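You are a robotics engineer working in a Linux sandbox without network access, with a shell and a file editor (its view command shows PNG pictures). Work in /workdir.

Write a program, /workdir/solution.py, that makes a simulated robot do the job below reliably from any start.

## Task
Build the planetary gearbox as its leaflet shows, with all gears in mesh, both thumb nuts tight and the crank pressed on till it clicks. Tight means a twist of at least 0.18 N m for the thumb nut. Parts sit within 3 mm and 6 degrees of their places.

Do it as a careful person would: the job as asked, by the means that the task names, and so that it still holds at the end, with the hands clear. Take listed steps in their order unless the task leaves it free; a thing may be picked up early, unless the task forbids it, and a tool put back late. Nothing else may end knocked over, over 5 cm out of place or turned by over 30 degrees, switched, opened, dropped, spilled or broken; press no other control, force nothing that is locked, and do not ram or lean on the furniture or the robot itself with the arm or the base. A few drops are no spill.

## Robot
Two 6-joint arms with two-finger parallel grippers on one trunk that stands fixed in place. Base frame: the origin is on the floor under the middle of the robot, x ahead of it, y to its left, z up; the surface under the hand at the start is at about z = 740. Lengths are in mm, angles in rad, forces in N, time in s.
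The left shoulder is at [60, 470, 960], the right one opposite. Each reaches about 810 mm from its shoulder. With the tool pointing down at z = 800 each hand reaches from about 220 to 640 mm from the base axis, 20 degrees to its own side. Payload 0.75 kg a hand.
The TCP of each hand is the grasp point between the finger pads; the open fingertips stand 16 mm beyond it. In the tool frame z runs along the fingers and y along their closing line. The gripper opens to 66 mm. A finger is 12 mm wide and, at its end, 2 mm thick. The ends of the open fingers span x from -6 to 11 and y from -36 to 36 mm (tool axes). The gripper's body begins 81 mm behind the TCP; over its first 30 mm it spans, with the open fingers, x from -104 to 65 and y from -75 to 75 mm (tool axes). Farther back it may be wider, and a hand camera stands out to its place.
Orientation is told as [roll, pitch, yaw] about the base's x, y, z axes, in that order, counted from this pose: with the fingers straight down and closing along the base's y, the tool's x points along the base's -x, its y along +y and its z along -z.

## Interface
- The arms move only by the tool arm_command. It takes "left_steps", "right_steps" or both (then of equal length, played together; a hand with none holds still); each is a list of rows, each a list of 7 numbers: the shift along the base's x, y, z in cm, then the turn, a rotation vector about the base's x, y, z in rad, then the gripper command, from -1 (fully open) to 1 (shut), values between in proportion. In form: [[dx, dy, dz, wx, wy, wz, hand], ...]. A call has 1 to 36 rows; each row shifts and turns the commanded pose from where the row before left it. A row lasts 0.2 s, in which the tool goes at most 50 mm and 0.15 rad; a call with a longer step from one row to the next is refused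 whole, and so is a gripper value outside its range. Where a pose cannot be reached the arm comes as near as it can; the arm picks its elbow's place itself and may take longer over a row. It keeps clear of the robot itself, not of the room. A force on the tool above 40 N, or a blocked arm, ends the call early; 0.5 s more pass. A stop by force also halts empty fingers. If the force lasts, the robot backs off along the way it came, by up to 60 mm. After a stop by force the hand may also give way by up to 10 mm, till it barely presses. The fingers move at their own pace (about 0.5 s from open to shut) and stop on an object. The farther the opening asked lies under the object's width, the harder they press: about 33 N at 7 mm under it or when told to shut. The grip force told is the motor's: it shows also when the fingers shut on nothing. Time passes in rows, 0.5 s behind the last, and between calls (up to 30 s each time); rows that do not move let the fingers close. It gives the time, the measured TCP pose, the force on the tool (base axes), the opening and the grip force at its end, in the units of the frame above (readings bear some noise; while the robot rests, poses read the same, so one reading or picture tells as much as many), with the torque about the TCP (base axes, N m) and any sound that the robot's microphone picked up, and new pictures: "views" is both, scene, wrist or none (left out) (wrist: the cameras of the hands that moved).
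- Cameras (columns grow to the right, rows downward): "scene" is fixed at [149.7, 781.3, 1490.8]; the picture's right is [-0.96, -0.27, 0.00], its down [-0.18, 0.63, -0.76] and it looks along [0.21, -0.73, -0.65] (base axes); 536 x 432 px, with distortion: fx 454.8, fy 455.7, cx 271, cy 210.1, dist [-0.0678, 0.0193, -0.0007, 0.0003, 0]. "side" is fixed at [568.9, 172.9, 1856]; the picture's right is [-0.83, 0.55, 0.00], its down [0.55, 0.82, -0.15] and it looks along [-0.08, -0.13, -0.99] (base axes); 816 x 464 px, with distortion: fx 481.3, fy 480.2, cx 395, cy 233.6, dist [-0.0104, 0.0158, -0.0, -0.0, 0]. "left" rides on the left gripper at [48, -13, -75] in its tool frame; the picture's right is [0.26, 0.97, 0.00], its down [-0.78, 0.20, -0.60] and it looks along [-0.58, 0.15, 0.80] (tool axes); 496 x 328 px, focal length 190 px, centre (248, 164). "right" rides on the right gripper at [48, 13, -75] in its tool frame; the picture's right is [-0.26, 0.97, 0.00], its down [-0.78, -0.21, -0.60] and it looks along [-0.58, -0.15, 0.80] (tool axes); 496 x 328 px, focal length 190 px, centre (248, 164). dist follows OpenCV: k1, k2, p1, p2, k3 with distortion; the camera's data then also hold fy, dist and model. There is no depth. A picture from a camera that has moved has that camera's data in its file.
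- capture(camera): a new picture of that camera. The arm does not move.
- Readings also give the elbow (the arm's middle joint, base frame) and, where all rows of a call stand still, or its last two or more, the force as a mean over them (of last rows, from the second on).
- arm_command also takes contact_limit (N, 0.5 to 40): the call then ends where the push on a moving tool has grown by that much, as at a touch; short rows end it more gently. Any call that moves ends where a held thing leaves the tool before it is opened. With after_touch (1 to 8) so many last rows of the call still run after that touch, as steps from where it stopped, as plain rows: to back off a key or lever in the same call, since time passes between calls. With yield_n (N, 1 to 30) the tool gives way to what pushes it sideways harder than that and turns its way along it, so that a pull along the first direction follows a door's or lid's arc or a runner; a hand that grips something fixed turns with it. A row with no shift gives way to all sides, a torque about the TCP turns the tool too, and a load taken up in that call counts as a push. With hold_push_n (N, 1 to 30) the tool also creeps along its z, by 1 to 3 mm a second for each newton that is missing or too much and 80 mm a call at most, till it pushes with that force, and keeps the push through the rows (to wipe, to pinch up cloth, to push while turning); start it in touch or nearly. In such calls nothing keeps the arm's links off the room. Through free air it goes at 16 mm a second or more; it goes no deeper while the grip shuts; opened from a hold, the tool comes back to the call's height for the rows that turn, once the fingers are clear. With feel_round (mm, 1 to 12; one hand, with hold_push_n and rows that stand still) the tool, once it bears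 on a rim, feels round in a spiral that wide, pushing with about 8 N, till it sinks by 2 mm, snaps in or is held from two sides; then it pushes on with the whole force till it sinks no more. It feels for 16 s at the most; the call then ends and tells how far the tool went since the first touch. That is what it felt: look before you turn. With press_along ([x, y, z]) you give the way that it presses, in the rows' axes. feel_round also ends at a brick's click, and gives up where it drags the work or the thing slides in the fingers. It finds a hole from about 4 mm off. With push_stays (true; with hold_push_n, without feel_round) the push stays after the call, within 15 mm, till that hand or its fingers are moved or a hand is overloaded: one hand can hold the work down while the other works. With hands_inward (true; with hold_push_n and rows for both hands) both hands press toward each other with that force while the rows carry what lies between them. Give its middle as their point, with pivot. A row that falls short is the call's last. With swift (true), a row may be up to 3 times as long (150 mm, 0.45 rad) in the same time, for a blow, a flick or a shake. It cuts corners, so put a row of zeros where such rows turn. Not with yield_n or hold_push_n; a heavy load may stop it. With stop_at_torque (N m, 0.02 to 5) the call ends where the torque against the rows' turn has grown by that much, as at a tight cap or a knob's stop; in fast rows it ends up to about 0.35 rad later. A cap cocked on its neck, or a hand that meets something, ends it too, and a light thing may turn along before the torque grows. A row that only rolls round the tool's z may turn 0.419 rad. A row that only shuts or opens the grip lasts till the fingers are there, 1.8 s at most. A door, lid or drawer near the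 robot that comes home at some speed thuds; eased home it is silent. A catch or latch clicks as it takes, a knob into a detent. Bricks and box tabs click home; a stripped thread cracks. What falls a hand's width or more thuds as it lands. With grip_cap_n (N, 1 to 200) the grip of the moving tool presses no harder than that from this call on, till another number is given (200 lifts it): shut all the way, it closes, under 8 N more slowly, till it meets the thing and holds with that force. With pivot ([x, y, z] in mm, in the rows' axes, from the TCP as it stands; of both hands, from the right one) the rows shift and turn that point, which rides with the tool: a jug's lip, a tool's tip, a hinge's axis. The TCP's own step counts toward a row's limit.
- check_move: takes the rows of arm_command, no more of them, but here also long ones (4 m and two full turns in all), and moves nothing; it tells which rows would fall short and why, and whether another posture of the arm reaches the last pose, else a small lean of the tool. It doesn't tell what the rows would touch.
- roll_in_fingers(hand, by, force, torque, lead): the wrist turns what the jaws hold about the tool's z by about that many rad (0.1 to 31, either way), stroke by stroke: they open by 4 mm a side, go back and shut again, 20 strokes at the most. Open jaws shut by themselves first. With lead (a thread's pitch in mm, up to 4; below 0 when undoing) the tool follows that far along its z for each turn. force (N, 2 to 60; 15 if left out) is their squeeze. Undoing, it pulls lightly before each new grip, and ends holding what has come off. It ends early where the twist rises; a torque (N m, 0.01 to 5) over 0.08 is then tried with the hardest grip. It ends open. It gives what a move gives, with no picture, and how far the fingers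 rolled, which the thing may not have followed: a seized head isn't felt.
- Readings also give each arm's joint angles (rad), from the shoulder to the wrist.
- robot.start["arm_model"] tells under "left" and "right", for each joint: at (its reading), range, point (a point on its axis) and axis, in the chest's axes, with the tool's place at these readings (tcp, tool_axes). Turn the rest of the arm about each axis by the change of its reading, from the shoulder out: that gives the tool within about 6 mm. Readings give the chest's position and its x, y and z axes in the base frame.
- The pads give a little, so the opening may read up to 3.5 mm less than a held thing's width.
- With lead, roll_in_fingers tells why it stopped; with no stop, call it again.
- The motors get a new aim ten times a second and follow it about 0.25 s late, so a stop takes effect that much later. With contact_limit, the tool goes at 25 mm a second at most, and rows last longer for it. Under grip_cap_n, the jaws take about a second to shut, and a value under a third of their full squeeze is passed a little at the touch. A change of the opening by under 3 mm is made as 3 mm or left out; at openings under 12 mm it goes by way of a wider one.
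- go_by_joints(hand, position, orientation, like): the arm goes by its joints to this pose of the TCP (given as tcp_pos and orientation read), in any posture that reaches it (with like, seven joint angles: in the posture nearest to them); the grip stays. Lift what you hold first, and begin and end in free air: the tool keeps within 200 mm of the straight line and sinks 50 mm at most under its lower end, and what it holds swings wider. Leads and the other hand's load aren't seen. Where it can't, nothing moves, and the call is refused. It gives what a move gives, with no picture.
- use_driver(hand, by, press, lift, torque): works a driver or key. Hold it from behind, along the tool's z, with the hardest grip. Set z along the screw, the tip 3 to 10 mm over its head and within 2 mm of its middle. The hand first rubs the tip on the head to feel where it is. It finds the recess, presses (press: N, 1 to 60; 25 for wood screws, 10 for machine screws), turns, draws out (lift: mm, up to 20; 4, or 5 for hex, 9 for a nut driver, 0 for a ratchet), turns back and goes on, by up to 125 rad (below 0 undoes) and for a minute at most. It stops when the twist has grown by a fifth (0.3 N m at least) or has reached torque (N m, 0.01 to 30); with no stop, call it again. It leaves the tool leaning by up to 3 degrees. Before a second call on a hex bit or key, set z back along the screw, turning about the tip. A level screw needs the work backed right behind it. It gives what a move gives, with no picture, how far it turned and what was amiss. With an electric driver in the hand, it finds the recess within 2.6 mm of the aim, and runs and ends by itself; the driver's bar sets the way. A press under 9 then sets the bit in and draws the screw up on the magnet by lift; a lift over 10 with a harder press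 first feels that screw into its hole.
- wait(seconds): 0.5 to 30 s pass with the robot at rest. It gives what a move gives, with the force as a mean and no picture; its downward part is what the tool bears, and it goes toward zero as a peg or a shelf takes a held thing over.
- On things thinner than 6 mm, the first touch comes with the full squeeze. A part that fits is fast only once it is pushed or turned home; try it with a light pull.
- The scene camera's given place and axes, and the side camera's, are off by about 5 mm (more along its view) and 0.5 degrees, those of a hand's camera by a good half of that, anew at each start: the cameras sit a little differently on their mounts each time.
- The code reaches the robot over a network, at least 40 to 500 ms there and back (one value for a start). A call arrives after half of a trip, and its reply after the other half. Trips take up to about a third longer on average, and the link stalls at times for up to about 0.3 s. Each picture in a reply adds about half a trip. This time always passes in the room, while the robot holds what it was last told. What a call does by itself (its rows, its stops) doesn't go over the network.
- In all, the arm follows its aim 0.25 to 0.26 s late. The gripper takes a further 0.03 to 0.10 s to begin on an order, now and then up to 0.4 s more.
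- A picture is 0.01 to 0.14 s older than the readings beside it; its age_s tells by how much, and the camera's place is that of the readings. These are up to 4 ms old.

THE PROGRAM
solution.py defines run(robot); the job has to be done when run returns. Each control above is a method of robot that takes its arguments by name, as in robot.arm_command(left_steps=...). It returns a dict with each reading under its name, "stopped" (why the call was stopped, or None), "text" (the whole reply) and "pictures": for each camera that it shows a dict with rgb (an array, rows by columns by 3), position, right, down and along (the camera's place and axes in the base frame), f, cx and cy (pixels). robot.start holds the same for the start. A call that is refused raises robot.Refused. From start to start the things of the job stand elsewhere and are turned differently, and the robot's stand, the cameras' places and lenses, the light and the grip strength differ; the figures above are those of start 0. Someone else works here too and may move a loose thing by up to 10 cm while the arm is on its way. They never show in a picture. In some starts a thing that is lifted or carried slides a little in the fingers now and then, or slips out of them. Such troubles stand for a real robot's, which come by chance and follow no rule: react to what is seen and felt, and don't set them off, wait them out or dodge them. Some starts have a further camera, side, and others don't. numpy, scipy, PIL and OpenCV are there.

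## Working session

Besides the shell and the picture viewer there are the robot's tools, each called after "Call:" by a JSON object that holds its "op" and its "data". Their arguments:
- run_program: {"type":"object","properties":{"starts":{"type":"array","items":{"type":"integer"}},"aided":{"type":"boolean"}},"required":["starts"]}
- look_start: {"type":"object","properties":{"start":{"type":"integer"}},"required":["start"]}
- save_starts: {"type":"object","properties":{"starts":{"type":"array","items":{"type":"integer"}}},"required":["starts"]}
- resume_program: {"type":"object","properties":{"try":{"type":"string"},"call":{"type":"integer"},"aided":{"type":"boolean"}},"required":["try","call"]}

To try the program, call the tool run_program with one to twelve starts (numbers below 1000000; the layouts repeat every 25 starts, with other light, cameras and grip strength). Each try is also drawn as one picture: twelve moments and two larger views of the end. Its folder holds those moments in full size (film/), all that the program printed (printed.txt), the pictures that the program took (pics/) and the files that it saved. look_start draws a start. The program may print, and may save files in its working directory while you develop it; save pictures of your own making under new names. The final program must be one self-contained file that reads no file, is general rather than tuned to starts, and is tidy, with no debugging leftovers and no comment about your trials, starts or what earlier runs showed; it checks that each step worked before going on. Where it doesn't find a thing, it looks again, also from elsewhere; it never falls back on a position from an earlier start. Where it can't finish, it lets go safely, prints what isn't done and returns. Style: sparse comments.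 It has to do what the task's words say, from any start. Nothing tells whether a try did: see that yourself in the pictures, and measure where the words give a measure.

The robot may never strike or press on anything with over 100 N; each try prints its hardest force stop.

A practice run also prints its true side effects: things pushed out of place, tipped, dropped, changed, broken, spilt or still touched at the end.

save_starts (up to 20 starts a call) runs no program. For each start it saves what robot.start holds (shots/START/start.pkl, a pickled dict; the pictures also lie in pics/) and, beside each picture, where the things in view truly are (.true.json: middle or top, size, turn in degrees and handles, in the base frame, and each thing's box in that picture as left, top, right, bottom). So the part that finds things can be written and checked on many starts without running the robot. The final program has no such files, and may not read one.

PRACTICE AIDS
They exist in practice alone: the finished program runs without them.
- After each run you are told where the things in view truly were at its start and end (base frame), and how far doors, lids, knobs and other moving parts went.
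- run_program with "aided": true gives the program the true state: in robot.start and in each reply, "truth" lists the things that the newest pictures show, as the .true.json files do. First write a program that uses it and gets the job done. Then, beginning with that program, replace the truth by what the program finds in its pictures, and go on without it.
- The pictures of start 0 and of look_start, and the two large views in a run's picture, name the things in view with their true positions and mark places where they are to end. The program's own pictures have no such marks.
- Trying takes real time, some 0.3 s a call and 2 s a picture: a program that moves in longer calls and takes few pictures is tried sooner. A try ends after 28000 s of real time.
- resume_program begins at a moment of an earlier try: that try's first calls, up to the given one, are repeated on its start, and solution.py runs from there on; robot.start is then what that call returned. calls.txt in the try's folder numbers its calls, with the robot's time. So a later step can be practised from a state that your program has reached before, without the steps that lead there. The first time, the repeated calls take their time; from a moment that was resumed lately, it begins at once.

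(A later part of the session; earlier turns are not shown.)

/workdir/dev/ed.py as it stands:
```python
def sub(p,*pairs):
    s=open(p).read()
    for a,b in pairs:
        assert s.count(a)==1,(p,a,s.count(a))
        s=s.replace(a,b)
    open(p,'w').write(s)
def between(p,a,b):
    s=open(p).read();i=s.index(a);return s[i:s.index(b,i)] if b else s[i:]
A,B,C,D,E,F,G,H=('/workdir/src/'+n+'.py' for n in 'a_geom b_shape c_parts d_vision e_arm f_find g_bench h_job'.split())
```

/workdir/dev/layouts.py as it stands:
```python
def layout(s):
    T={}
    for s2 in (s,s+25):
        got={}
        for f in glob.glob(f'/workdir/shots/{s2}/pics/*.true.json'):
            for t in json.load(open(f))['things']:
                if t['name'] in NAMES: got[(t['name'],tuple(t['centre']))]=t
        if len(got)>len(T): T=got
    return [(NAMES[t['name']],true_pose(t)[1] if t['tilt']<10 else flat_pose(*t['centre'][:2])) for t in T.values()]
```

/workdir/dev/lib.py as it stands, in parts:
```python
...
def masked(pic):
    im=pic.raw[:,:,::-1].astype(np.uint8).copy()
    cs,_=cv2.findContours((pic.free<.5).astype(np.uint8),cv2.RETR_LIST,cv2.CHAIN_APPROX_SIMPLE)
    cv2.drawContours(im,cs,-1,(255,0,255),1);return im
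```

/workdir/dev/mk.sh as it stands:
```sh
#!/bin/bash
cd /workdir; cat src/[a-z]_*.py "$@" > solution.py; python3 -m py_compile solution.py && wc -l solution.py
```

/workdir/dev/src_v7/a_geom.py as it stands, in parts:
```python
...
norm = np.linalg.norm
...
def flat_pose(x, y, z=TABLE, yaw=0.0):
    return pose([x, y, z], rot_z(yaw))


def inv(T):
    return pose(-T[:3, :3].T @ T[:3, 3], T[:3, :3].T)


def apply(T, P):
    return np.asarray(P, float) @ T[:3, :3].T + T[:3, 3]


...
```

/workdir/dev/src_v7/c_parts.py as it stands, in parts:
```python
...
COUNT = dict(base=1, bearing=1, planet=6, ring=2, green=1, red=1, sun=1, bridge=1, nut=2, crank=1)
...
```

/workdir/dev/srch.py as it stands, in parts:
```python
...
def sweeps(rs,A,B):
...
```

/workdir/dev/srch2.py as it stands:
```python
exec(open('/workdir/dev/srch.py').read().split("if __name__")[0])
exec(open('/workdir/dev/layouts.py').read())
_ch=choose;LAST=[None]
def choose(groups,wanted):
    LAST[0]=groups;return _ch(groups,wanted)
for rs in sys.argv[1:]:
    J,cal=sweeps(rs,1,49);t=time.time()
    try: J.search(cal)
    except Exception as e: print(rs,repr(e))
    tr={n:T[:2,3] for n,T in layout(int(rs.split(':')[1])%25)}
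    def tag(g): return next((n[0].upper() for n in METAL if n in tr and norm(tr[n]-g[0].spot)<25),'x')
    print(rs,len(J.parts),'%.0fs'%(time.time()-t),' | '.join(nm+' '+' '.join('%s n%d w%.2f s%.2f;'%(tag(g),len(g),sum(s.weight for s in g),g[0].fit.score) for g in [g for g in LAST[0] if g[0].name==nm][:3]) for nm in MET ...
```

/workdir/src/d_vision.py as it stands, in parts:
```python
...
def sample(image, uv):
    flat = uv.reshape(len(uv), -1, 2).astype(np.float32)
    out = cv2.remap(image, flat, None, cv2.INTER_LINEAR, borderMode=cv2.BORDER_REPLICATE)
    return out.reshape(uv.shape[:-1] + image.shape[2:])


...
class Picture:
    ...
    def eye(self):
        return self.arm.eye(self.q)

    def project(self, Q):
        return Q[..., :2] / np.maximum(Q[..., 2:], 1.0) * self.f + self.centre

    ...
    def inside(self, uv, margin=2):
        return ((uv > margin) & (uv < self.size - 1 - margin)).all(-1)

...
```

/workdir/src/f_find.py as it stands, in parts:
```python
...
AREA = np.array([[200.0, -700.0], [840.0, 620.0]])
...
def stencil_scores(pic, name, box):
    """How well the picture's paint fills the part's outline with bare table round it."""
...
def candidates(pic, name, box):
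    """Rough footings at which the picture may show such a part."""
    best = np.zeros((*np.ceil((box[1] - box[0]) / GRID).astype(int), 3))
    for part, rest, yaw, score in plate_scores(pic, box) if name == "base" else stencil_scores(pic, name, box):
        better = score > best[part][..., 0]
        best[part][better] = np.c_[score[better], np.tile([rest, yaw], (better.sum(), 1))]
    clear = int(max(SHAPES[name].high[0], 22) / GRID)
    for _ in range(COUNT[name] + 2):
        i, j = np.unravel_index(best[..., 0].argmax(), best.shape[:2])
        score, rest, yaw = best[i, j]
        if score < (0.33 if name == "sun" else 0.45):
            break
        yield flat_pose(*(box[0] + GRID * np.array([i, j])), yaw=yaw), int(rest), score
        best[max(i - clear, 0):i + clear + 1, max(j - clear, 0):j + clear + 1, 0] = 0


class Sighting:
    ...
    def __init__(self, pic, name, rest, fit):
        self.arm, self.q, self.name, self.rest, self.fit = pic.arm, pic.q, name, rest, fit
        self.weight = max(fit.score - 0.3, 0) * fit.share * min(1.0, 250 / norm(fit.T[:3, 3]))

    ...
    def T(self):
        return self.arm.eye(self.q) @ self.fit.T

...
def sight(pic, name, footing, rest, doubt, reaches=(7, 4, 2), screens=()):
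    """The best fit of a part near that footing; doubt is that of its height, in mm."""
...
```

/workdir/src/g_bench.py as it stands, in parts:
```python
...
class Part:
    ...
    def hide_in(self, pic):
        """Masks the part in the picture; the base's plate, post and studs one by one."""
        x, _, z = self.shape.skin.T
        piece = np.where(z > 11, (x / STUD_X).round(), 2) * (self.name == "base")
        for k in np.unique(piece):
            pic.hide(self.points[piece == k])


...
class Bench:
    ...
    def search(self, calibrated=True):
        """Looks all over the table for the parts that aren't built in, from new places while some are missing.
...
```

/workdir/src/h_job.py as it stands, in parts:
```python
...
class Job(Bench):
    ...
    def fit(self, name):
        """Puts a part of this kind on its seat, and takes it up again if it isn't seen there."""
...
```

```bash
cd /workdir && cat > /tmp/e1.py <<'EOF'
exec(open('/workdir/dev/ed.py').read())
sub(F,("""        self.weight = max(fit.score - 0.3, 0) * fit.share""","""        self.weight = max(fit.score - (0.5 if name == "bearing" else 0.3), 0) * fit.share"""))
EOF
python3 /tmp/e1.py
export OMP_NUM_THREADS=1
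python3 dev/srch2.py 043:15 041:18 043:3 032:4 032:5 032:7 032:8 035:10 035:12 040:6 > /tmp/o1 2>&1 &
python3 dev/srch2.py 041:21 043:20 041:0 041:17 043:23 032:9 035:14 035:22 040:11 040:13 > /tmp/o2 2>&1; wait; cat /tmp/o1 /tmp/o2; python3 - <<'EOF'
exec(open('/workdir/dev/lib.py').read());exec(open('/workdir/dev/layouts.py').read())
print([(n,T[:2,3]) for n,T in layout(16)])
EOF
```

```text
043:15 17 42s sun S n2 w0.57 s0.66; B n2 w0.11 s0.53; | bearing B n4 w0.68 s0.83;
041:18 17 36s sun S n4 w0.83 s0.64; B n1 w0.03 s0.34; | bearing B n5 w0.77 s0.76; S n1 w0.06 s0.58;
043:3 17 35s sun S n4 w0.89 s0.61; | bearing B n5 w0.69 s0.75; S n1 w0.08 s0.61;
032:4 17 37s sun S n3 w0.83 s0.70; B n1 w0.03 s0.40; | bearing B n4 w0.60 s0.77; S n2 w0.10 s0.56;
032:5 16 47s sun B n3 w0.15 s0.39; | bearing B n5 w0.98 s0.83;
032:7 17 35s sun S n5 w1.48 s0.70; B n1 w0.09 s0.41; x n1 w0.06 s0.46; | bearing B n3 w0.61 s0.83; S n4 w0.27 s0.65;
032:8 17 34s sun S n5 w0.91 s0.76; B n1 w0.04 s0.35; | bearing B n6 w1.04 s0.75; S n2 w0.16 s0.60;
035:10 17 37s sun S n4 w1.08 s0.74; B n1 w0.04 s0.36; | bearing B n2 w0.32 s0.72; S n2 w0.22 s0.67;
035:12 17 45s sun S n4 w0.76 s0.57; | bearing B n3 w0.46 s0.79;
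040:6 17 38s sun S n2 w0.44 s0.68; B n2 w0.09 s0.37; x n1 w0.06 s0.56; | bearing B n6 w0.63 s0.77; x n2 w0.09 s0.69; S n1 w0.06 s0.56;
041:21 17 41s sun S n2 w0.19 s0.63; B n1 w0.06 s0.36; | bearing B n5 w0.77 s0.81; S n2 w0.11 s0.66;
043:20 17 36s sun S n6 w1.60 s0.70; x n1 w0.03 s0.42; | bearing B n4 w0.75 s0.78; S n2 w0.11 s0.58;
041:0 17 39s sun S n2 w0.59 s0.67; B n1 w0.07 s0.59; | bearing B n4 w0.62 s0.80; S n1 w0.05 s0.56;
041:17 17 36s sun S n7 w1.39 s0.67; | bearing B n6 w1.02 s0.79; S n2 w0.16 s0.64;
043:23 17 35s sun S n3 w0.67 s0.64; B n2 w0.14 s0.39; | bearing B n2 w0.44 s0.87; S n1 w0.05 s0.56;
032:9 17 38s sun S n3 w0.72 s0.67; | bearing B n2 w0.40 s0.77;
035:14 17 40s sun S n4 w1.02 s0.70; | bearing B n6 w0.74 s0.74; S n2 w0.09 s0.58;
035:22 16 43s sun S n3 w0.77 s0.68; | bearing S n1 w0.03 s0.54;
040:11 16 42s sun B n3 w0.14 s0.40; | bearing B n6 w1.04 s0.82;
040:13 17 39s sun S n10 w2.00 s0.73; B n2 w0.13 s0.48; | bearing B n5 w0.88 s0.74; S n5 w0.35 s0.66;
[('base', array([421.,  13.])), ('bearing', array([573.,  93.])), ('green', array([ 461.19, -129.5 ])), ('red', array([555.17, -80.71])), ('ring', array([524., 198.])), ('ring', array([301., 214.])), ('planet', array([ 358., -414.])), ('planet', array([ 530., -252.])), ('planet', array([ 278., -375.])), ('planet', array([ 348., -171.])), ('planet', array([ 437., -325.])), ('planet', array([ 674., -227.])), ('sun', array([ 595., -180.])), ('bridge', array([271., -61.])), ('nut', array([472., 337.])), ('nut', array([374., 383.]))]
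```

```bash
cd /workdir && cat > dev/srch3.py <<'EOF'
exec(open('/workdir/dev/srch.py').read().split("if __name__")[0])
exec(open('/workdir/dev/layouts.py').read())
ims=[]
for rs in sys.argv[1:]:
    rs,nm=rs.split('/')
    J,cal=sweeps(rs,1,49);sw=J.sweep;keep=[]
    J.sweep=lambda:(keep.append(sw()),keep[-1])[1]
    J.search(cal);p=dict(layout(int(rs.split(':')[1])%25))[nm][:2,3];out=[]
    for pic in keep[0]:
        Q=apply(inv(pic.eye),[*p,750]);uv=pic.project(Q)
        if not(Q[2]>20 and pic.inside(uv,10)) or norm(Q)>420: continue
        for part in J.parts:
            if part.name not in METAL: part.hide_in(pic)
        box=np.array([p-50,p+50]);sc=[np.nanmax(np.nan_to_num(s,nan=-1)) for _,_,_,s in stencil_scores(pic,nm,box)]
        s=sight(pic,nm,flat_pose(*p),0,3)
        out.append('d%.0f st%.2f f%.2f sh%.2f'%(norm(Q),max(sc,default=-1),s.fit.score,s.fit.share))
        ims.append(cv2.resize(cv2.getRectSubPix(masked(pic),(80,80),tuple(map(float,uv))),(160,160),interpolation=cv2.INTER_CUBIC))
    print(rs,p,' | '.join(out),flush=True)
    while len(ims)%8: ims.append(np.zeros((160,160,3),np.uint8))
cv2.imwrite('/workdir/dev/v/%s.png'%os.environ.get('O','a'),np.vstack([np.hstack(ims[k:k+8]) for k in range(0,len(ims),8)]))
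EOF
export OMP_NUM_THREADS=1
O=a python3 dev/srch3.py 032:5/sun 040:11/sun > /tmp/o1 2>&1 &
O=b python3 dev/srch3.py 041:16/sun 035:22/bearing > /tmp/o2 2>&1; wait; cat /tmp/o1 /tmp/o2; python3 -c "
import cv2,numpy as np
cv2.imwrite('/workdir/dev/v/a.png',np.vstack([cv2.imread('/workdir/dev/v/a.png'),cv2.imread('/workdir/dev/v/b.png')]))"
```

```text
032:5 [285. 148.] d351 st0.61 f0.69 sh1.00 | d371 st0.57 f0.68 sh0.94 | d267 st0.66 f0.69 sh1.00 | d373 st-1.00 f0.00 sh0.00
040:11 [ 340. -158.] d364 st-1.00 f0.00 sh0.00 | d385 st0.60 f0.61 sh1.00 | d387 st0.47 f0.61 sh0.61 | d264 st0.60 f0.70 sh0.99 | d278 st0.67 f0.56 sh1.00
041:16 [ 595. -180.] d393 st0.56 f0.50 sh1.00 | d385 st0.55 f0.55 sh1.00 | d419 st-1.00 f0.00 sh0.00 | d384 st-1.00 f0.62 sh0.05 | d373 st-1.00 f0.00 sh0.00 | d268 st0.55 f0.67 sh1.00 | d304 st0.49 f0.62 sh1.00 | d370 st0.62 f0.53 sh1.00
035:22 [ 401. -251.] d350 st-1.00 f0.00 sh0.00 | d326 st-1.00 f0.00 sh0.00 | d300 st0.53 f0.69 sh1.00 | d324 st0.57 f0.76 sh1.00
```

View /workdir/dev/v/a.png

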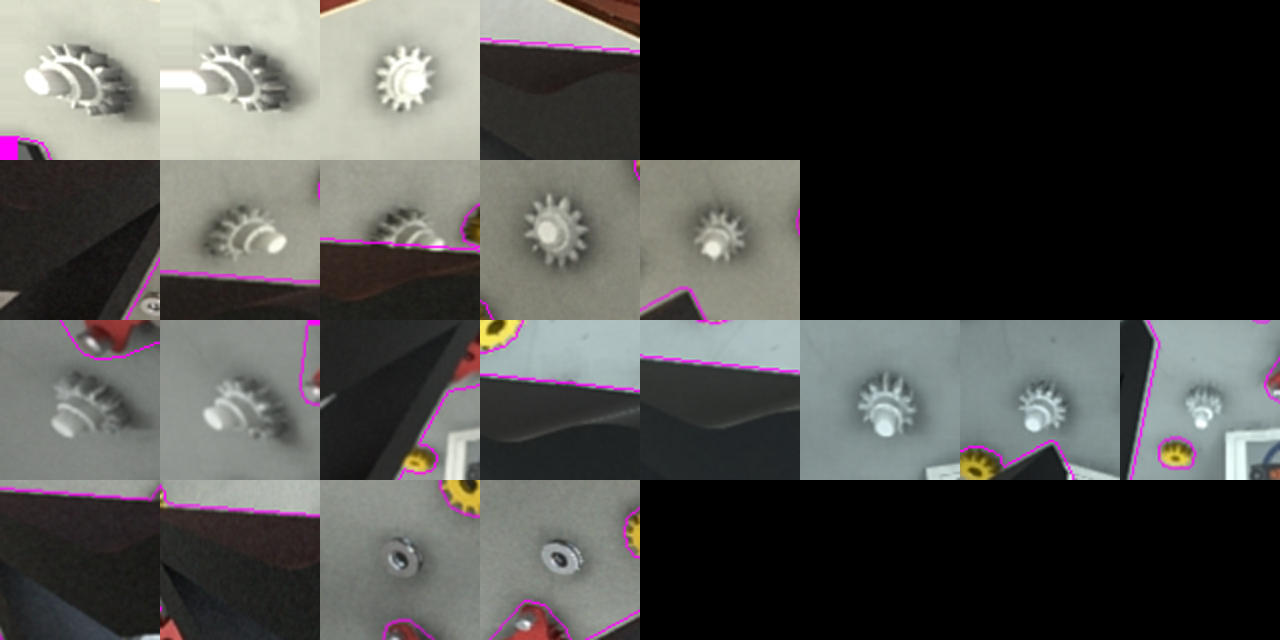

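```bash
cd /workdir && cat > dev/srch4.py <<'EOF'
exec(open('/workdir/dev/srch.py').read().split("if __name__")[0])
exec(open('/workdir/dev/layouts.py').read())
for rs in sys.argv[1:]:
    rs,nm=rs.split('/')
    J,cal=sweeps(rs,1,49);sw=J.sweep;keep=[]
    J.sweep=lambda:(keep.append(sw()),keep[-1])[1]
    J.search(cal);p=dict(layout(int(rs.split(':')[1])%25))[nm][:2,3];print(rs,p)
    for pic in keep[0]:
        Q=apply(inv(pic.eye),[*p,750]);uv=pic.project(Q)
        if not(Q[2]>20 and pic.inside(uv,10) and sample(pic.free,uv[None,None])[0,0]>.5) or norm(Q)>420: continue
        for part in J.parts:
            if part.name not in METAL: part.hide_in(pic)
        c=pic.eye[:2,3];box=np.clip([c-320,c+320],*AREA);out=[]
        for F,rest,rough in candidates(pic,nm,box):
            s=sight(pic,nm,F,0,3);out.append('%s r%.2f f%.2f->%s'%(F[:2,3]-p,rough,s.fit.score,s.spot-p))
        print('  ',' | '.join(out))
EOF
export OMP_NUM_THREADS=1
python3 dev/srch4.py 032:5/sun 040:11/sun > /tmp/o1 2>&1 &
python3 dev/srch4.py 041:16/sun 035:22/bearing > /tmp/o2 2>&1; wait; cat /tmp/o1 /tmp/o2
```

```text
032:5 [285. 148.]
   [258. 236.] r0.66 f0.12->[260. 230.] | [102. 246.] r0.62 f0.21->[ 93. 242.] | [ 50. 261.] r0.61 f0.20->[ 50. 252.]
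   [308. 215.] r0.74 f0.32->[292. 214.] | [290. -20.] r0.71 f0.13->[299. -28.] | [265. 238.] r0.62 f0.14->[265. 231.]
   [  98. -217.] r0.92 f0.27->[  97. -220.] | [ 160. -304.] r0.75 f0.16->[ 157. -311.] | [272. -52.] r0.71 f0.08->[278. -52.]
040:11 [ 340. -158.]
   [-40.  30.] r0.63 f0.13->[-36.  38.] | [ 182. -112.] r0.56 f0.10->[ 173. -115.] | [ 200. -134.] r0.55 f0.12->[ 199. -133.]
   [218. -17.] r0.67 f0.08->[219. -21.] | [ 188. -102.] r0.57 f0.11->[ 194. -102.] | [  -8. -132.] r0.53 f0.15->[ -11. -132.]
   [85.  6.] r0.77 f0.35->[86.  7.] | [252. -69.] r0.69 f0.24->[249. -76.] | [290. 188.] r0.61 f0.23->[281. 191.]
   [80. 13.] r0.86 f0.36->[83.  5.] | [208.  23.] r0.76 f0.10->[217.  24.] | [158. 308.] r0.64 f0.14->[162. 313.]
041:16 [ 595. -180.]
   [-8. 97.] r0.48 f0.12->[-15. 100.] | [-13. 142.] r0.41 f0.16->[-18. 148.] | [-5. 32.] r0.38 f0.27->[-1. 26.]
   [-22. 278.] r0.93 f0.37->[-21. 277.] | [-10. 353.] r0.62 f0.31->[-15. 360.] | [ 52. 133.] r0.56 f0.17->[ 59. 127.]
   [-20. 268.] r0.89 f0.26->[-21. 272.] | [-20.  65.] r0.62 f0.13->[-23.  69.] | [ -8. 345.] r0.59 f0.13->[-13. 345.]
   [ 55. -30.] r0.67 f0.07->[ 60. -34.] | [-28.  65.] r0.66 f0.16->[-24.  70.] | [-62.  85.] r0.56 f0.14->[-60.  88.]
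   [-28.  65.] r0.67 f0.19->[-29.  74.] | [-142.  -45.] r0.58 f0.16->[-147.  -49.] | [-140. -123.] r0.58 f0.21->[-147. -126.]
035:22 [ 401. -251.]
   [226. 103.] r0.62 f0.29->[229. 103.] | [54. 83.] r0.59 f0.33->[57. 91.] | [-16. -67.] r0.58 f0.29->[-16. -75.]
   [ 76. 226.] r0.60 f0.34->[ 83. 218.] | [-28. -77.] r0.59 f0.31->[-23. -84.] | [-58.  68.] r0.59 f0.33->[-56.  65.]
```

```bash
cd /workdir && cat > /tmp/e1.py <<'EOF'
exec(open('/workdir/dev/ed.py').read())
sub(F,("""(0.33 if name == "sun" else 0.45)""","0.45"),("for _ in range(COUNT[name] + 2):","for _ in range(9 if name in METAL else COUNT[name] + 2):"))
EOF
python3 /tmp/e1.py
export OMP_NUM_THREADS=1
python3 dev/srch2.py 032:5 040:11 041:21 035:10 043:15 > /tmp/o1 2>&1 &
python3 dev/srch2.py 041:16 035:22 040:6 043:23 043:2 > /tmp/o2 2>&1; wait; cat /tmp/o1 /tmp/o2
```

```text
032:5 17 56s sun S n3 w0.85 s0.69; B n3 w0.15 s0.39; | bearing B n5 w0.98 s0.83;
040:11 17 44s sun S n4 w0.91 s0.71; B n3 w0.17 s0.52; | bearing B n5 w0.90 s0.82; S n1 w0.09 s0.60;
041:21 17 46s sun S n2 w0.19 s0.63; B n1 w0.06 s0.36; | bearing B n5 w0.77 s0.81; S n2 w0.11 s0.66;
035:10 17 46s sun S n4 w1.08 s0.74; B n1 w0.04 s0.35; | bearing B n2 w0.31 s0.71; S n2 w0.22 s0.67;
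043:15 17 50s sun S n2 w0.58 s0.66; B n2 w0.11 s0.53; S n1 w0.05 s0.36; | bearing B n4 w0.68 s0.83;
041:16 17 59s sun S n5 w1.05 s0.68; B n1 w0.06 s0.37; | bearing B n5 w0.76 s0.80; S n1 w0.03 s0.54;
035:22 17 54s sun S n3 w0.78 s0.68; | bearing B n2 w0.36 s0.76;
040:6 17 44s sun S n2 w0.44 s0.68; B n2 w0.09 s0.37; x n1 w0.06 s0.56; | bearing B n6 w0.63 s0.77; x n2 w0.09 s0.69; S n1 w0.06 s0.56;
043:23 17 43s sun S n3 w0.67 s0.64; B n2 w0.14 s0.39; | bearing B n2 w0.44 s0.87; S n1 w0.05 s0.56;
043:2 17 47s sun S n2 w0.56 s0.66; B n1 w0.06 s0.39; | bearing B n7 w0.89 s0.78; S n2 w0.13 s0.59; x n1 w0.05 s0.65;
```

```bash
cd /workdir && export OMP_NUM_THREADS=1; (python3 dev/dry.py 20 15 > /tmp/o1 2>&1 &  python3 dev/dry.py 0 23 > /tmp/o2 2>&1; wait); cat /tmp/o1 /tmp/o2; cp -r src dev/src_v8; dev/mk.sh dev/wrap.py dev/t8.py
```

```text
20 17 11s (grR) (brR) [basel0 50] beL grR riL plR plR plR (reL-12) reL riL plL (plR12) plR (plR22) plR (suR-12) suR brR nuL nuL (crR) (crR21) crR
15 17 8s [baser-22 40] beL (grR-12) grR riL plR plR plR reR riL plR plR (plR-12) plR suR brL nuL (nuL-12) nuL (crL29) crL
0 17 18s (reR) (plR) (suR) (brL) [basel0 -130] beR (grR-22) grR riL plR plR plR reR riL plR (plL-12) plL (plR-35) plR suR brL nuL (nuL-22) nuL (crR29) crR
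23 17 8s (plR) (plL) [basel0 30] beL grR riL plR plL plR reR riL plR (plR-22) plR (plR12) plR suR brL nuL nuL (crR-29) crR
1985 solution.py
```

Call:
{"op": "run_program", "data": {"starts": [15,19,23,24,26,27,28,29,30,31,32,33]}}

```text
start 15: the program ran to its end; ended at 3043 s after 1061 calls; force stops 0; side effects: none; picture: runs/047_start15/film.png
truly, at the start (base frame, mm): gearbox base middle [554.0, -36.0, 786.0], turned 39.0 degrees; thrust bearing middle [409.0, 122.0, 744.0], turned -55.0 degrees; pulley carrier middle [657.0, -375.0, 755.0], turned -106.0 degrees; geared carrier middle [495.0, -189.0, 756.0], turned 64.0 degrees; ring gear middle [553.0, 161.0, 750.0], turned -50.0 degrees; ring gear middle [354.0, 318.0, 750.0], turned -10.0 degrees; planet gear middle [488.0, -453.0, 747.0], turned 6.0 degrees; planet gear middle [593.0, -185.0, 747.0], turned -125.0 degrees; planet gear middle [308.0, -349.0, 747.0], turned -39.0 degrees; planet gear middle [541.0, -350.0, 747.0], turned -132.0 degrees; planet gear middle [389.0, -202.0, 747.0], turned -35.0 degrees; planet gear middle [315.0, -201.0, 747.0], turned 48.0 degrees; sun gear middle [584.0, -245.0, 758.0], turned -105.0 degrees; bridge bar middle [278.0, 115.0, 744.0], turned -88.0 degrees; thumb nut middle [551.0, 340.0, 747.0], turned 147.0 degrees; thumb nut middle [674.0, 371.0, 747.0], turned -128.0 degrees
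truly, at the end (base frame, mm): gearbox base middle [345.0, -10.0, 786.0], turned 42.0 degrees; thrust bearing middle [345.0, -10.0, 755.0], turned -106.0 degrees; pulley carrier middle [351.0, -13.0, 775.0], turned -21.0 degrees; geared carrier middle [495.0, -189.0, 756.0], turned 64.0 degrees; ring gear middle [553.0, 161.0, 750.0], turned -50.0 degrees; ring gear middle [342.0, -12.0, 781.0], turned 32.0 degrees; planet gear middle [372.0, -21.0, 785.0], turned 144.0 degrees; planet gear middle [593.0, -185.0, 747.0], turned -125.0 degrees; planet gear middle [312.0, -8.0, 784.0], turned -6.0 degrees; planet gear middle [596.0, -374.0, 747.0], turned -132.0 degrees; planet gear middle [339.0, 19.0, 784.0], turned -138.0 degrees; planet gear middle [315.0, -201.0, 747.0], turned 48.0 degrees; sun gear middle [584.0, -245.0, 758.0], turned -105.0 degrees; bridge bar middle [288.0, 155.0, 744.0], turned -88.0 degrees; thumb nut middle [551.0, 340.0, 747.0], turned 147.0 degrees; thumb nut middle [674.0, 371.0, 747.0], turned -128.0 degrees
[209] slid ring [5.8 0.7 6.9] [ 1.9 -3.7 -5.2] | [326] TROUBLE the base isn't where it was | [393] TROUBLE the planet wasn't gripped | [478] stands planet -2.8 False score 0.32 [ 0.6 -0.6] None | [504] stands planet 8.8 False score 0.29 [ 1.2 -2.3] None | [511] TROUBLE the planet wasn't gripped | [639] search 16 ['planet'] | [641] stands planet -3.1 False score 0.06 [-0.4 -0. ] None | [648] TROUBLE the planet wasn't gripped | [776] search 16 ['planet'] | [778] stands planet 9.9 False score 0.24 [-0.4 -1.3] None | [785] TROUBLE the planet wasn't gripped | [913] search 16 ['planet'] | [915] stands planet 0.1 False score 0.23 [-0.1 -0.4] None | [922] TROUBLE the planet wasn't gripped | [1050] search 16 ['planet'] | [1052] stands planet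 0.8 False score 0.19 [ 0.  -1.4] None | [1059] TROUBLE the planet wasn't gripped | FAILED at the planet: the planet wasn't gripped

start 19: the simulator could not run this start; take another

start 23: the simulator could not run this start; take another

start 24: the program ran to its end; ended at 3474 s after 1400 calls; force stops 0; side effects: none; picture: runs/047_start24/film.png
truly, at the start (base frame, mm): gearbox base middle [617.0, 36.0, 786.0], turned 168.0 degrees; thrust bearing middle [424.0, -60.0, 744.0], turned 24.0 degrees; pulley carrier middle [756.0, -325.0, 755.0], turned -53.0 degrees; geared carrier middle [474.0, -154.0, 756.0], turned 9.0 degrees; ring gear middle [646.0, 209.0, 750.0], turned 24.0 degrees; ring gear middle [461.0, 202.0, 750.0], turned -4.0 degrees; planet gear middle [691.0, -169.0, 747.0], turned -167.0 degrees; planet gear middle [358.0, -91.0, 747.0], turned -120.0 degrees; planet gear middle [490.0, -334.0, 747.0], turned -67.0 degrees; planet gear middle [567.0, -284.0, 747.0], turned -101.0 degrees; planet gear middle [546.0, -96.0, 747.0], turned -167.0 degrees; planet gear middle [483.0, 64.0, 747.0], turned 73.0 degrees; sun gear middle [314.0, -162.0, 758.0], turned 93.0 degrees; bridge bar middle [374.0, 46.0, 744.0], turned 142.0 degrees; thumb nut middle [652.0, 375.0, 747.0], turned -136.0 degrees; thumb nut middle [520.0, 383.0, 747.0], turned 174.0 degrees
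truly, at the end (base frame, mm): gearbox base middle [384.0, 25.0, 786.0], turned -162.0 degrees; thrust bearing middle [385.0, 25.0, 754.0], turned 24.0 degrees; pulley carrier middle [391.0, 22.0, 774.0], turned -28.0 degrees; geared carrier middle [391.0, 27.0, 792.0], turned 17.0 degrees; ring gear middle [385.0, 25.0, 801.0], turned 18.0 degrees; ring gear middle [385.0, 25.0, 781.0], turned 18.0 degrees; planet gear middle [413.0, 34.0, 803.0], turned -148.0 degrees; planet gear middle [360.0, 9.0, 783.0], turned -177.0 degrees; planet gear middle [411.0, 11.0, 783.0], turned -116.0 degrees; planet gear middle [363.0, 45.0, 803.0], turned 2.0 degrees; planet gear middle [378.0, -4.0, 803.0], turned -116.0 degrees; planet gear middle [383.0, 55.0, 783.0], turned 32.0 degrees; sun gear middle [384.0, 25.0, 814.0], turned 77.0 degrees; bridge bar middle [385.0, 25.0, 815.0], turned -162.0 degrees; thumb nut middle [325.0, 6.0, 826.0], turned -1.0 degrees; thumb nut middle [443.0, 44.0, 826.0], turned 69.0 degrees
[294] slid ring [-0.2  0.1  0.2] [-0.1  0.6  2.1] | [675] TROUBLE the planet can't be put down there | [1396] heard snap [-1.9  3.4 23.8] | DONE

start 26: the program ran to its end; ended at 2503 s after 1204 calls; force stops 0; side effects: none; picture: runs/047_start26/film.png
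truly, at the start (base frame, mm): gearbox base middle [514.0, -29.0, 786.0], turned -152.0 degrees; thrust bearing middle [652.0, -61.0, 744.0], turned -131.0 degrees; pulley carrier middle [624.0, -482.0, 755.0], turned 166.0 degrees; geared carrier middle [331.0, 103.0, 756.0], turned -164.0 degrees; ring gear middle [586.0, 152.0, 750.0], turned -9.0 degrees; ring gear middle [349.0, 232.0, 750.0], turned -168.0 degrees; planet gear middle [632.0, -234.0, 747.0], turned 177.0 degrees; planet gear middle [670.0, -297.0, 747.0], turned -131.0 degrees; planet gear middle [296.0, -229.0, 747.0], turned 172.0 degrees; planet gear middle [429.0, -320.0, 747.0], turned 28.0 degrees; planet gear middle [501.0, -205.0, 747.0], turned 114.0 degrees; planet gear middle [575.0, -318.0, 747.0], turned -103.0 degrees; sun gear middle [303.0, -167.0, 758.0], turned 161.0 degrees; bridge bar middle [325.0, 10.0, 744.0], turned 3.0 degrees; thumb nut middle [477.0, 326.0, 747.0], turned -149.0 degrees; thumb nut middle [561.0, 324.0, 747.0], turned 57.0 degrees
truly, at the end (base frame, mm): gearbox base middle [343.0, 1.0, 786.0], turned -153.0 degrees; thrust bearing middle [343.0, 1.0, 754.0], turned -113.0 degrees; pulley carrier middle [337.0, -3.0, 774.0], turned -152.0 degrees; geared carrier middle [336.0, 1.0, 792.0], turned 178.0 degrees; ring gear middle [343.0, 0.0, 801.0], turned 27.0 degrees; ring gear middle [343.0, 0.0, 781.0], turned 27.0 degrees; planet gear middle [313.0, 2.0, 803.0], turned 161.0 degrees; planet gear middle [356.0, -26.0, 803.0], turned 161.0 degrees; planet gear middle [359.0, 26.0, 803.0], turned -138.0 degrees; planet gear middle [344.0, 30.0, 783.0], turned 101.0 degrees; planet gear middle [316.0, -13.0, 783.0], turned 102.0 degrees;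 planet gear middle [368.0, -16.0, 783.0], turned -169.0 degrees; sun gear middle [343.0, 0.0, 814.0], turned 178.0 degrees; bridge bar middle [343.0, 1.0, 815.0], turned 27.0 degrees; thumb nut middle [398.0, 29.0, 826.0], turned 131.0 degrees; thumb nut middle [288.0, -28.0, 826.0], turned -28.0 degrees
[226] slid ring [ 0.1 -0.3 -0.5] [-0.9  0.6  3.1] | [256] slid ring [ 0.5 -0.   1. ] [ 1.  -7.7 -0. ] | [447] slid ring [3.3 0.1 3.9] [-0.1  2.7 -3.6] | [1200] heard snap [ 4.5  6.6 23.1] | DONE

start 27: the simulator could not run this start; take another

start 28: the simulator could not run this start; take another

start 29: the program ran to its end; ended at 2830 s after 1279 calls; force stops 0; side effects: none; picture: runs/047_start29/film.png
truly, at the start (base frame, mm): gearbox base middle [521.0, -18.0, 786.0], turned -78.0 degrees; thrust bearing middle [494.0, 187.0, 744.0], turned 49.0 degrees; pulley carrier middle [662.0, -175.0, 755.0], turned 61.0 degrees; geared carrier middle [561.0, -167.0, 756.0], turned -22.0 degrees; ring gear middle [615.0, 181.0, 750.0], turned -33.0 degrees; ring gear middle [360.0, 178.0, 750.0], turned -179.0 degrees; planet gear middle [343.0, -351.0, 747.0], turned -166.0 degrees; planet gear middle [447.0, -239.0, 747.0], turned -18.0 degrees; planet gear middle [669.0, -421.0, 747.0], turned -14.0 degrees; planet gear middle [473.0, -400.0, 747.0], turned 29.0 degrees; planet gear middle [466.0, -147.0, 747.0], turned -156.0 degrees; planet gear middle [730.0, -280.0, 747.0], turned -21.0 degrees; sun gear middle [338.0, 46.0, 758.0], turned -33.0 degrees; bridge bar middle [405.0, 35.0, 744.0], turned -88.0 degrees; thumb nut middle [540.0, 363.0, 747.0], turned 58.0 degrees; thumb nut middle [457.0,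 319.0, 747.0], turned 94.0 degrees
truly, at the end (base frame, mm): gearbox base middle [377.0, 4.0, 786.0], turned -141.0 degrees; thrust bearing middle [376.0, 4.0, 754.0], turned -56.0 degrees; pulley carrier middle [379.0, 10.0, 774.0], turned 70.0 degrees; geared carrier middle [378.0, 10.0, 792.0], turned 72.0 degrees; ring gear middle [377.0, 4.0, 801.0], turned 39.0 degrees; ring gear middle [377.0, 4.0, 781.0], turned -141.0 degrees; planet gear middle [347.0, -2.0, 803.0], turned 167.0 degrees; planet gear middle [347.0, -1.0, 783.0], turned -39.0 degrees; planet gear middle [396.0, -19.0, 803.0], turned 110.0 degrees; planet gear middle [396.0, -19.0, 783.0], turned -37.0 degrees; planet gear middle [386.0, 32.0, 783.0], turned -128.0 degrees; planet gear middle [405.0, 14.0, 794.0], turned 92.0 degrees; sun gear middle [457.0, 135.0, 758.0], turned -39.0 degrees; bridge bar middle [410.0, 270.0, 744.0], turned -28.0 degrees; thumb nut middle [540.0, 363.0, 747.0], turned 58.0 degrees; thumb nut middle [457.0, 319.0, 747.0], turned 94.0 degrees
[593] TROUBLE the planet can't be put down there | [665] TROUBLE the planet can't be put down there | [736] TROUBLE the planet can't be put down there | [866] STOP stopped in row 7 (right hand): the held thing left the tool; the commanded pose is now the measured one | [866] TROUBLE the right arm was stopped on its way: stopped in row 7 (right hand): the held thing left the tool; the commanded pose is now the measured one | [994] search 16 ['planet'] | [996] stands planet 5.2 False score 0.06 [0.2 0.4] None | [1003] TROUBLE the planet wasn't gripped | [1131] search 16 ['planet'] | [1133] stands planet -1.7 False score 0.07 [-0.4 -0.2] None | [1140] TROUBLE the planet wasn't gripped | [1268] search 16 ['planet'] | [1270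] stands planet 0.0 False score 0.11 [-0.  -1.2] None | [1277] TROUBLE the planet wasn't gripped | FAILED at the planet: the planet wasn't gripped

start 30: the program ran to its end; ended at 2489 s after 1134 calls; force stops 0; side effects: none; picture: runs/047_start30/film.png
truly, at the start (base frame, mm): gearbox base middle [456.0, 69.0, 786.0], turned -88.0 degrees; thrust bearing middle [381.0, -83.0, 744.0], turned 41.0 degrees; pulley carrier middle [502.0, -335.0, 755.0], turned 177.0 degrees; geared carrier middle [431.0, -204.0, 756.0], turned 64.0 degrees; ring gear middle [561.0, 303.0, 750.0], turned -82.0 degrees; ring gear middle [359.0, 337.0, 750.0], turned 113.0 degrees; planet gear middle [663.0, -207.0, 747.0], turned 167.0 degrees; planet gear middle [635.0, -69.0, 747.0], turned 89.0 degrees; planet gear middle [552.0, 11.0, 747.0], turned -65.0 degrees; planet gear middle [616.0, -130.0, 747.0], turned -38.0 degrees; planet gear middle [543.0, -227.0, 747.0], turned 2.0 degrees; planet gear middle [618.0, -311.0, 747.0], turned 112.0 degrees; sun gear middle [285.0, 148.0, 758.0], turned 118.0 degrees; bridge bar middle [343.0, 23.0, 744.0], turned -92.0 degrees; thumb nut middle [531.0, 437.0, 747.0], turned 169.0 degrees; thumb nut middle [587.0, 90.0, 747.0], turned 120.0 degrees
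truly, at the end (base frame, mm): gearbox base middle [337.0, 14.0, 786.0], turned -133.0 degrees; thrust bearing middle [337.0, 14.0, 754.0], turned 50.0 degrees; pulley carrier middle [330.0, 12.0, 774.0], turned -165.0 degrees; geared carrier middle [339.0, 20.0, 792.0], turned 67.0 degrees; ring gear middle [337.0, 14.0, 801.0], turned -133.0 degrees; ring gear middle [337.0, 14.0, 781.0], turned 48.0 degrees; planet gear middle [355.0, -10.0, 803.0], turned 84.0 degrees; planet gear middle [349.0, 42.0, 803.0], turned 144.0 degrees; planet gear middle [307.0, 10.0, 803.0], turned 142.0 degrees; planet gear middle [344.0, 43.0, 783.0], turned -172.0 degrees; planet gear middle [308.0, 6.0, 783.0], turned 8.0 degrees; planet gear middle [357.0, -7.0, 783.0], turned 128.0 degrees; sun gear middle [337.0, 14.0, 814.0], turned 126.0 degrees; bridge bar middle [337.0, 13.0, 815.0], turned -133.0 degrees; thumb nut middle [379.0, 59.0, 826.0], turned 84.0 degrees; thumb nut middle [295.0, -32.0, 826.0], turned 43.0 degrees
[195] slid ring [-0.2  0.1  0. ] [-0.   0.1 -2.1] | [400] slid ring [0.1 0.1 0.1] [-0.3  0.2 -2.2] | [1130] heard snap [ 3.8  6.  25.3] | DONE

start 31: the program ran to its end; ended at 2482 s after 1045 calls; force stops 0; side effects: none; picture: runs/047_start31/film.png
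truly, at the start (base frame, mm): gearbox base middle [469.0, 34.0, 786.0], turned 11.0 degrees; thrust bearing middle [603.0, 60.0, 744.0], turned 5.0 degrees; pulley carrier middle [398.0, -135.0, 755.0], turned 174.0 degrees; geared carrier middle [613.0, -68.0, 756.0], turned 177.0 degrees; ring gear middle [535.0, 242.0, 750.0], turned -112.0 degrees; ring gear middle [358.0, 308.0, 750.0], turned 59.0 degrees; planet gear middle [598.0, -213.0, 747.0], turned 159.0 degrees; planet gear middle [487.0, -387.0, 747.0], turned 42.0 degrees; planet gear middle [416.0, -298.0, 747.0], turned -13.0 degrees; planet gear middle [484.0, -310.0, 747.0], turned -107.0 degrees; planet gear middle [325.0, -45.0, 747.0], turned -59.0 degrees; planet gear middle [313.0, -276.0, 747.0], turned -115.0 degrees; sun gear middle [286.0, -141.0, 758.0], turned -179.0 degrees; bridge bar middle [299.0, 74.0, 744.0], turned 61.0 degrees; thumb nut middle [542.0, 425.0, 747.0], turned -100.0 degrees; thumb nut middle [387.0, 150.0, 747.0], turned 91.0 degrees
truly, at the end (base frame, mm): gearbox base middle [339.0, 17.0, 786.0], turned 18.0 degrees; thrust bearing middle [339.0, 17.0, 754.0], turned 70.0 degrees; pulley carrier middle [333.0, 15.0, 774.0], turned -163.0 degrees; geared carrier middle [335.0, 11.0, 792.0], turned -132.0 degrees; ring gear middle [339.0, 16.0, 781.0], turned -162.0 degrees; ring gear middle [339.0, 16.0, 801.0], turned 18.0 degrees; planet gear middle [319.0, -6.0, 803.0], turned 180.0 degrees; planet gear middle [369.0, 10.0, 803.0], turned 31.0 degrees; planet gear middle [361.0, -4.0, 783.0], turned -87.0 degrees; planet gear middle [311.0, 8.0, 783.0], turned -118.0 degrees; planet gear middle [346.0, 46.0, 783.0], turned -27.0 degrees; planet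 gear middle [330.0, 45.0, 803.0], turned -29.0 degrees; sun gear middle [339.0, 16.0, 814.0], turned -158.0 degrees; bridge bar middle [339.0, 16.0, 815.0], turned -163.0 degrees; thumb nut middle [280.0, -2.0, 826.0], turned 143.0 degrees; thumb nut middle [398.0, 35.0, 826.0], turned -25.0 degrees
[72] TROUBLE the bridge isn't where it was | [242] slid ring [-0.5 -0.2 -0.9] [-0.7 -1.9  3.2] | [364] slid red [-1.2 -0.4  1.4] [-1.2 -6.6 -2.8] | [425] slid ring [0.1 0.1 0.2] [0.2 0.2 2.4] | [1041] heard snap [-2.1 -2.5 23. ] | DONE

start 32: the simulator could not run this start; take another

start 33: the simulator could not run this start; take another
```

```bash
cd /workdir; ls -d runs/047*; for s in 19 23 27 28 32 33; do ls runs/047_start$s 2>/dev/null | head -5; tail -2 runs/047_start$s/notes.txt 2>/dev/null; done; grep -n "" runs/047_start15/notes.txt | sed -n 1,60p | cut -c1-170
```

```text
runs/047_start15
runs/047_start19
runs/047_start23
runs/047_start24
runs/047_start26
runs/047_start27
runs/047_start28
runs/047_start29
runs/047_start30
runs/047_start31
runs/047_start32
runs/047_start33
log.pkl
notes.txt
pics
printed.txt
solution.py
[0] STEP 0 finding the parts
log.pkl
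notes.txt
pics
printed.txt
solution.py
[0] STEP 0 finding the parts
log.pkl
notes.txt
pics
printed.txt
solution.py
[0] STEP 0 finding the parts
log.pkl
notes.txt
pics
printed.txt
solution.py
[0] STEP 0 finding the parts
log.pkl
notes.txt
pics
printed.txt
solution.py
[0] STEP 0 finding the parts
log.pkl
notes.txt
pics
printed.txt
solution.py
[0] STEP 0 finding the parts
1:[0] STEP 0 finding the parts
2:[49] search 17 []
3:[49] crank [(2, array([348.3,  16.2]), 98)] leaflet [ 737.4 -157.2  740. ] [706.7 281.8 740. ]
4:[49] STEP 1 placing the base
5:[59] pick crank left lean 0 at [349.4  15.4 752.1] w 11.4 cost 1.5
6:[64] lower crank short -0.8 miss [-1.2 -0. ] F [-2.4  4.   7. ]
7:[67] put [350.  166.6 752. ]
8:[76] pick bridge left lean 0 at [281.2 113.7 740.1] w 34.8 cost 1.8
9:[81] lower bridge short -0.1 miss [ 0.2 -1.3] F [-2.7  4.2 15.5]
10:[84] put [290.  151.6 740. ]
11:[94] pick base right lean -22 at [556.6 -35.1 739.9] w 9.4 cost 3.0
12:[107] STEP 2 the bearing
13:[120] pick bearing left lean 0 at [412.5 121.6 740. ] w 22.8 cost 1.1
14:[143] lower bearing short -0.2 miss [0.3 1.4] F [ 0.  -2.4  0.9]
15:[143] inserted bearing [-1.6 -1.  -0.2]
16:[147] stands bearing 1.5 True score 0.61 [-0.   0.9] None
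17:[147] STEP 3 the green
18:[157] pick green right lean -12 at [ 662.4 -366.6  740.6] w 59.9 cost 2.6
19:[162] lower green short 0.1 miss [-0.1  0.5] F [-5.8 -1.4  8.7]
20:[165] put [ 470.  -298.4  740. ]
21:[176] pick green right lean 0 at [ 469.3 -298.8  740.3] w 59.9 cost 1.3
22:[192] lower green short -0.2 miss [-0.2 -1. ] F [-1.8 -1.4  5.6]
23:[192] inserted green [ 1.3  0.9 -0.2]
24:[196] stands green 0.4 True score 0.50 [ 0.4 -0.2] None
25:[196] STEP 4 the ring
26:[207] pick ring left lean 0 at [356.4 318.5 740.9] w 10.7 cost 3.1
27:[209] slid ring [5.8 0.7 6.9] [ 1.9 -3.7 -5.2]
28:[226] lower ring short -1.0 miss [-0.9  0.3] F [-0.2 -0.3  5.3]
29:[226] inserted ring [ 0.9 -1.  -1.2]
30:[230] stands ring 0.1 True score 0.67 [-0.5  0.2] None
31:[230] STEP 5 the planet
32:[241] pick planet right lean 0 at [ 393.1 -200.9  739.5] w 32.1 cost 1.0
33:[252] lower planet short -2.8 miss [0.4 0.1] F [-5.7 -8.2  1.3]
34:[252] inserted planet [0.1 0.2 1.2]
35:[256] stands planet -1.7 True score 0.69 [-0.1 -0.2] None
36:[256] STEP 6 the planet
37:[264] pick planet right lean 0 at [ 492.9 -451.6  739.9] w 32.1 cost 1.0
38:[275] lower planet short 6.4 miss [-1.1 -1.5] F [-3.8 -7.2  9. ]
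39:[280] lower planet short 6.3 miss [-2.  -3.3] F [ 1.2  3.3 11.3]
40:[299] lower planet short 2.6 miss [-1.8  0.8] F [ 0.1 -3.6  7.6]
41:[301] lower planet short -3.2 miss [-1.2  0.8] F [-3.  -3.5  1.2]
42:[301] inserted planet [ 0.3 -1.8  3.8]
43:[305] stands planet 1.7 True score 0.62 [ 1.5 -0.8] None
44:[305] STEP 7 the planet
45:[317] pick planet right lean 0 at [ 545.7 -348.6  740. ] w 32.1 cost 1.1
46:[326] TROUBLE the base isn't where it was
47:[332] lower planet short -0.4 miss [-0.7  1.6] F [-3.7 -1.2  6.2]
48:[335] put [ 545.7 -348.6  740. ]
49:[379] search 17 []
50:[393] TROUBLE the planet wasn't gripped
51:[437] search 17 []
52:[450] pick planet right lean 0 at [ 312.3 -348.7  739.8] w 32.1 cost 1.2
53:[469] lower planet short 4.3 miss [-0.8 -1.8] F [-2.6 -4.2  6.9]
54:[474] lower planet short 3.7 miss [-0.3 -3.3] F [ 3.2  5.7 11.5]
55:[474] inserted planet [2.2 3.1 7.7]
56:[478] stands planet -2.8 False score 0.32 [ 0.6 -0.6] None
57:[500] lower planet short -1.7 miss [-1.8 -0.1] F [-0.7  1.   3.3]
58:[500] inserted planet [ 1.6 -0.6  6.8]
59:[504] stands planet 8.8 False score 0.29 [ 1.2 -2.3] None
60:[511] TROUBLE the planet wasn't gripped
```

```bash
cd /workdir && free -g; for s in 19 23 27 28 32 33; do echo $s; ls -la --time-style=full-iso runs/047_start$s | awk '{print $5,$7,$9}' | tr '\n' ' '; cat runs/047_start$s/printed.txt | tail -3; ls runs/047_start$s/pics | tail -1; done; ls -la --time-style=full-iso runs/047_start*/state49.pkl | awk '{print $7,$9}'; dmesg 2>/dev/null | tail -5
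```

```text
               total        used        free      shared  buff/cache   available
Mem:               3           0           3           0           0           3
Swap:              0           0           0
19
   4096 06:11:38.134547256 . 4096 06:12:22.410545267 .. 4096 06:12:21.393031748 .link 13671449 06:12:21.410545312 log.pkl 29 06:11:38.139015672 notes.txt 4096 06:12:21.392263568 pics 0 06:11:36.675065678 printed.txt 96115 06:11:36.342824568 solution.py 061_right.png
23
   4096 06:12:01.770546194 . 4096 06:12:22.410545267 .. 4096 06:12:35.900008145 .link 13671312 06:12:35.934544660 log.pkl 29 06:12:01.778203159 notes.txt 4096 06:12:35.899280155 pics 0 06:12:00.919334682 printed.txt 96115 06:12:00.605099602 solution.py 061_right.png
27
   4096 06:12:23.622545213 . 4096 06:12:22.410545267 .. 4096 06:12:55.806543767 .link 13671259 06:12:55.838543766 log.pkl 29 06:12:23.629540291 notes.txt 4096 06:12:55.799194348 pics 0 06:12:20.869940494 printed.txt 96115 06:12:20.542384183 solution.py 061_right.png
28
   4096 06:12:25.094545147 . 4096 06:12:22.410545267 .. 4096 06:13:03.622543416 .link 13671437 06:13:03.638543416 log.pkl 29 06:12:25.101503964 notes.txt 4096 06:13:03.615350551 pics 0 06:12:22.834545248 printed.txt 96115 06:12:22.423466980 solution.py 062_right.png
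32
   4096 06:12:04.226546084 . 4096 06:12:22.410545267 .. 4096 06:12:41.886544393 .link 13671690 06:12:41.922544391 log.pkl 29 06:12:04.232692607 notes.txt 4096 06:12:41.869722496 pics 0 06:12:03.207691233 printed.txt 96115 06:12:02.885850949 solution.py 061_right.png
33
   4096 06:11:34.634547413 . 4096 06:12:22.410545267 .. 4096 06:12:18.214884466 .link 13672000 06:12:18.222545455 log.pkl 29 06:11:34.639943284 notes.txt 4096 06:12:18.214218851 pics 0 06:11:33.805704640 printed.txt 96115 06:11:33.507670862 solution.py 061_right.png
06:30:08.434497393 runs/047_start15/state49.pkl
06:29:53.126498081 runs/047_start24/state49.pkl
06:29:37.654498776 runs/047_start26/state49.pkl
06:29:48.774498276 runs/047_start29/state49.pkl
06:30:05.786497512 runs/047_start30/state49.pkl
06:30:09.282497355 runs/047_start31/state49.pkl
```

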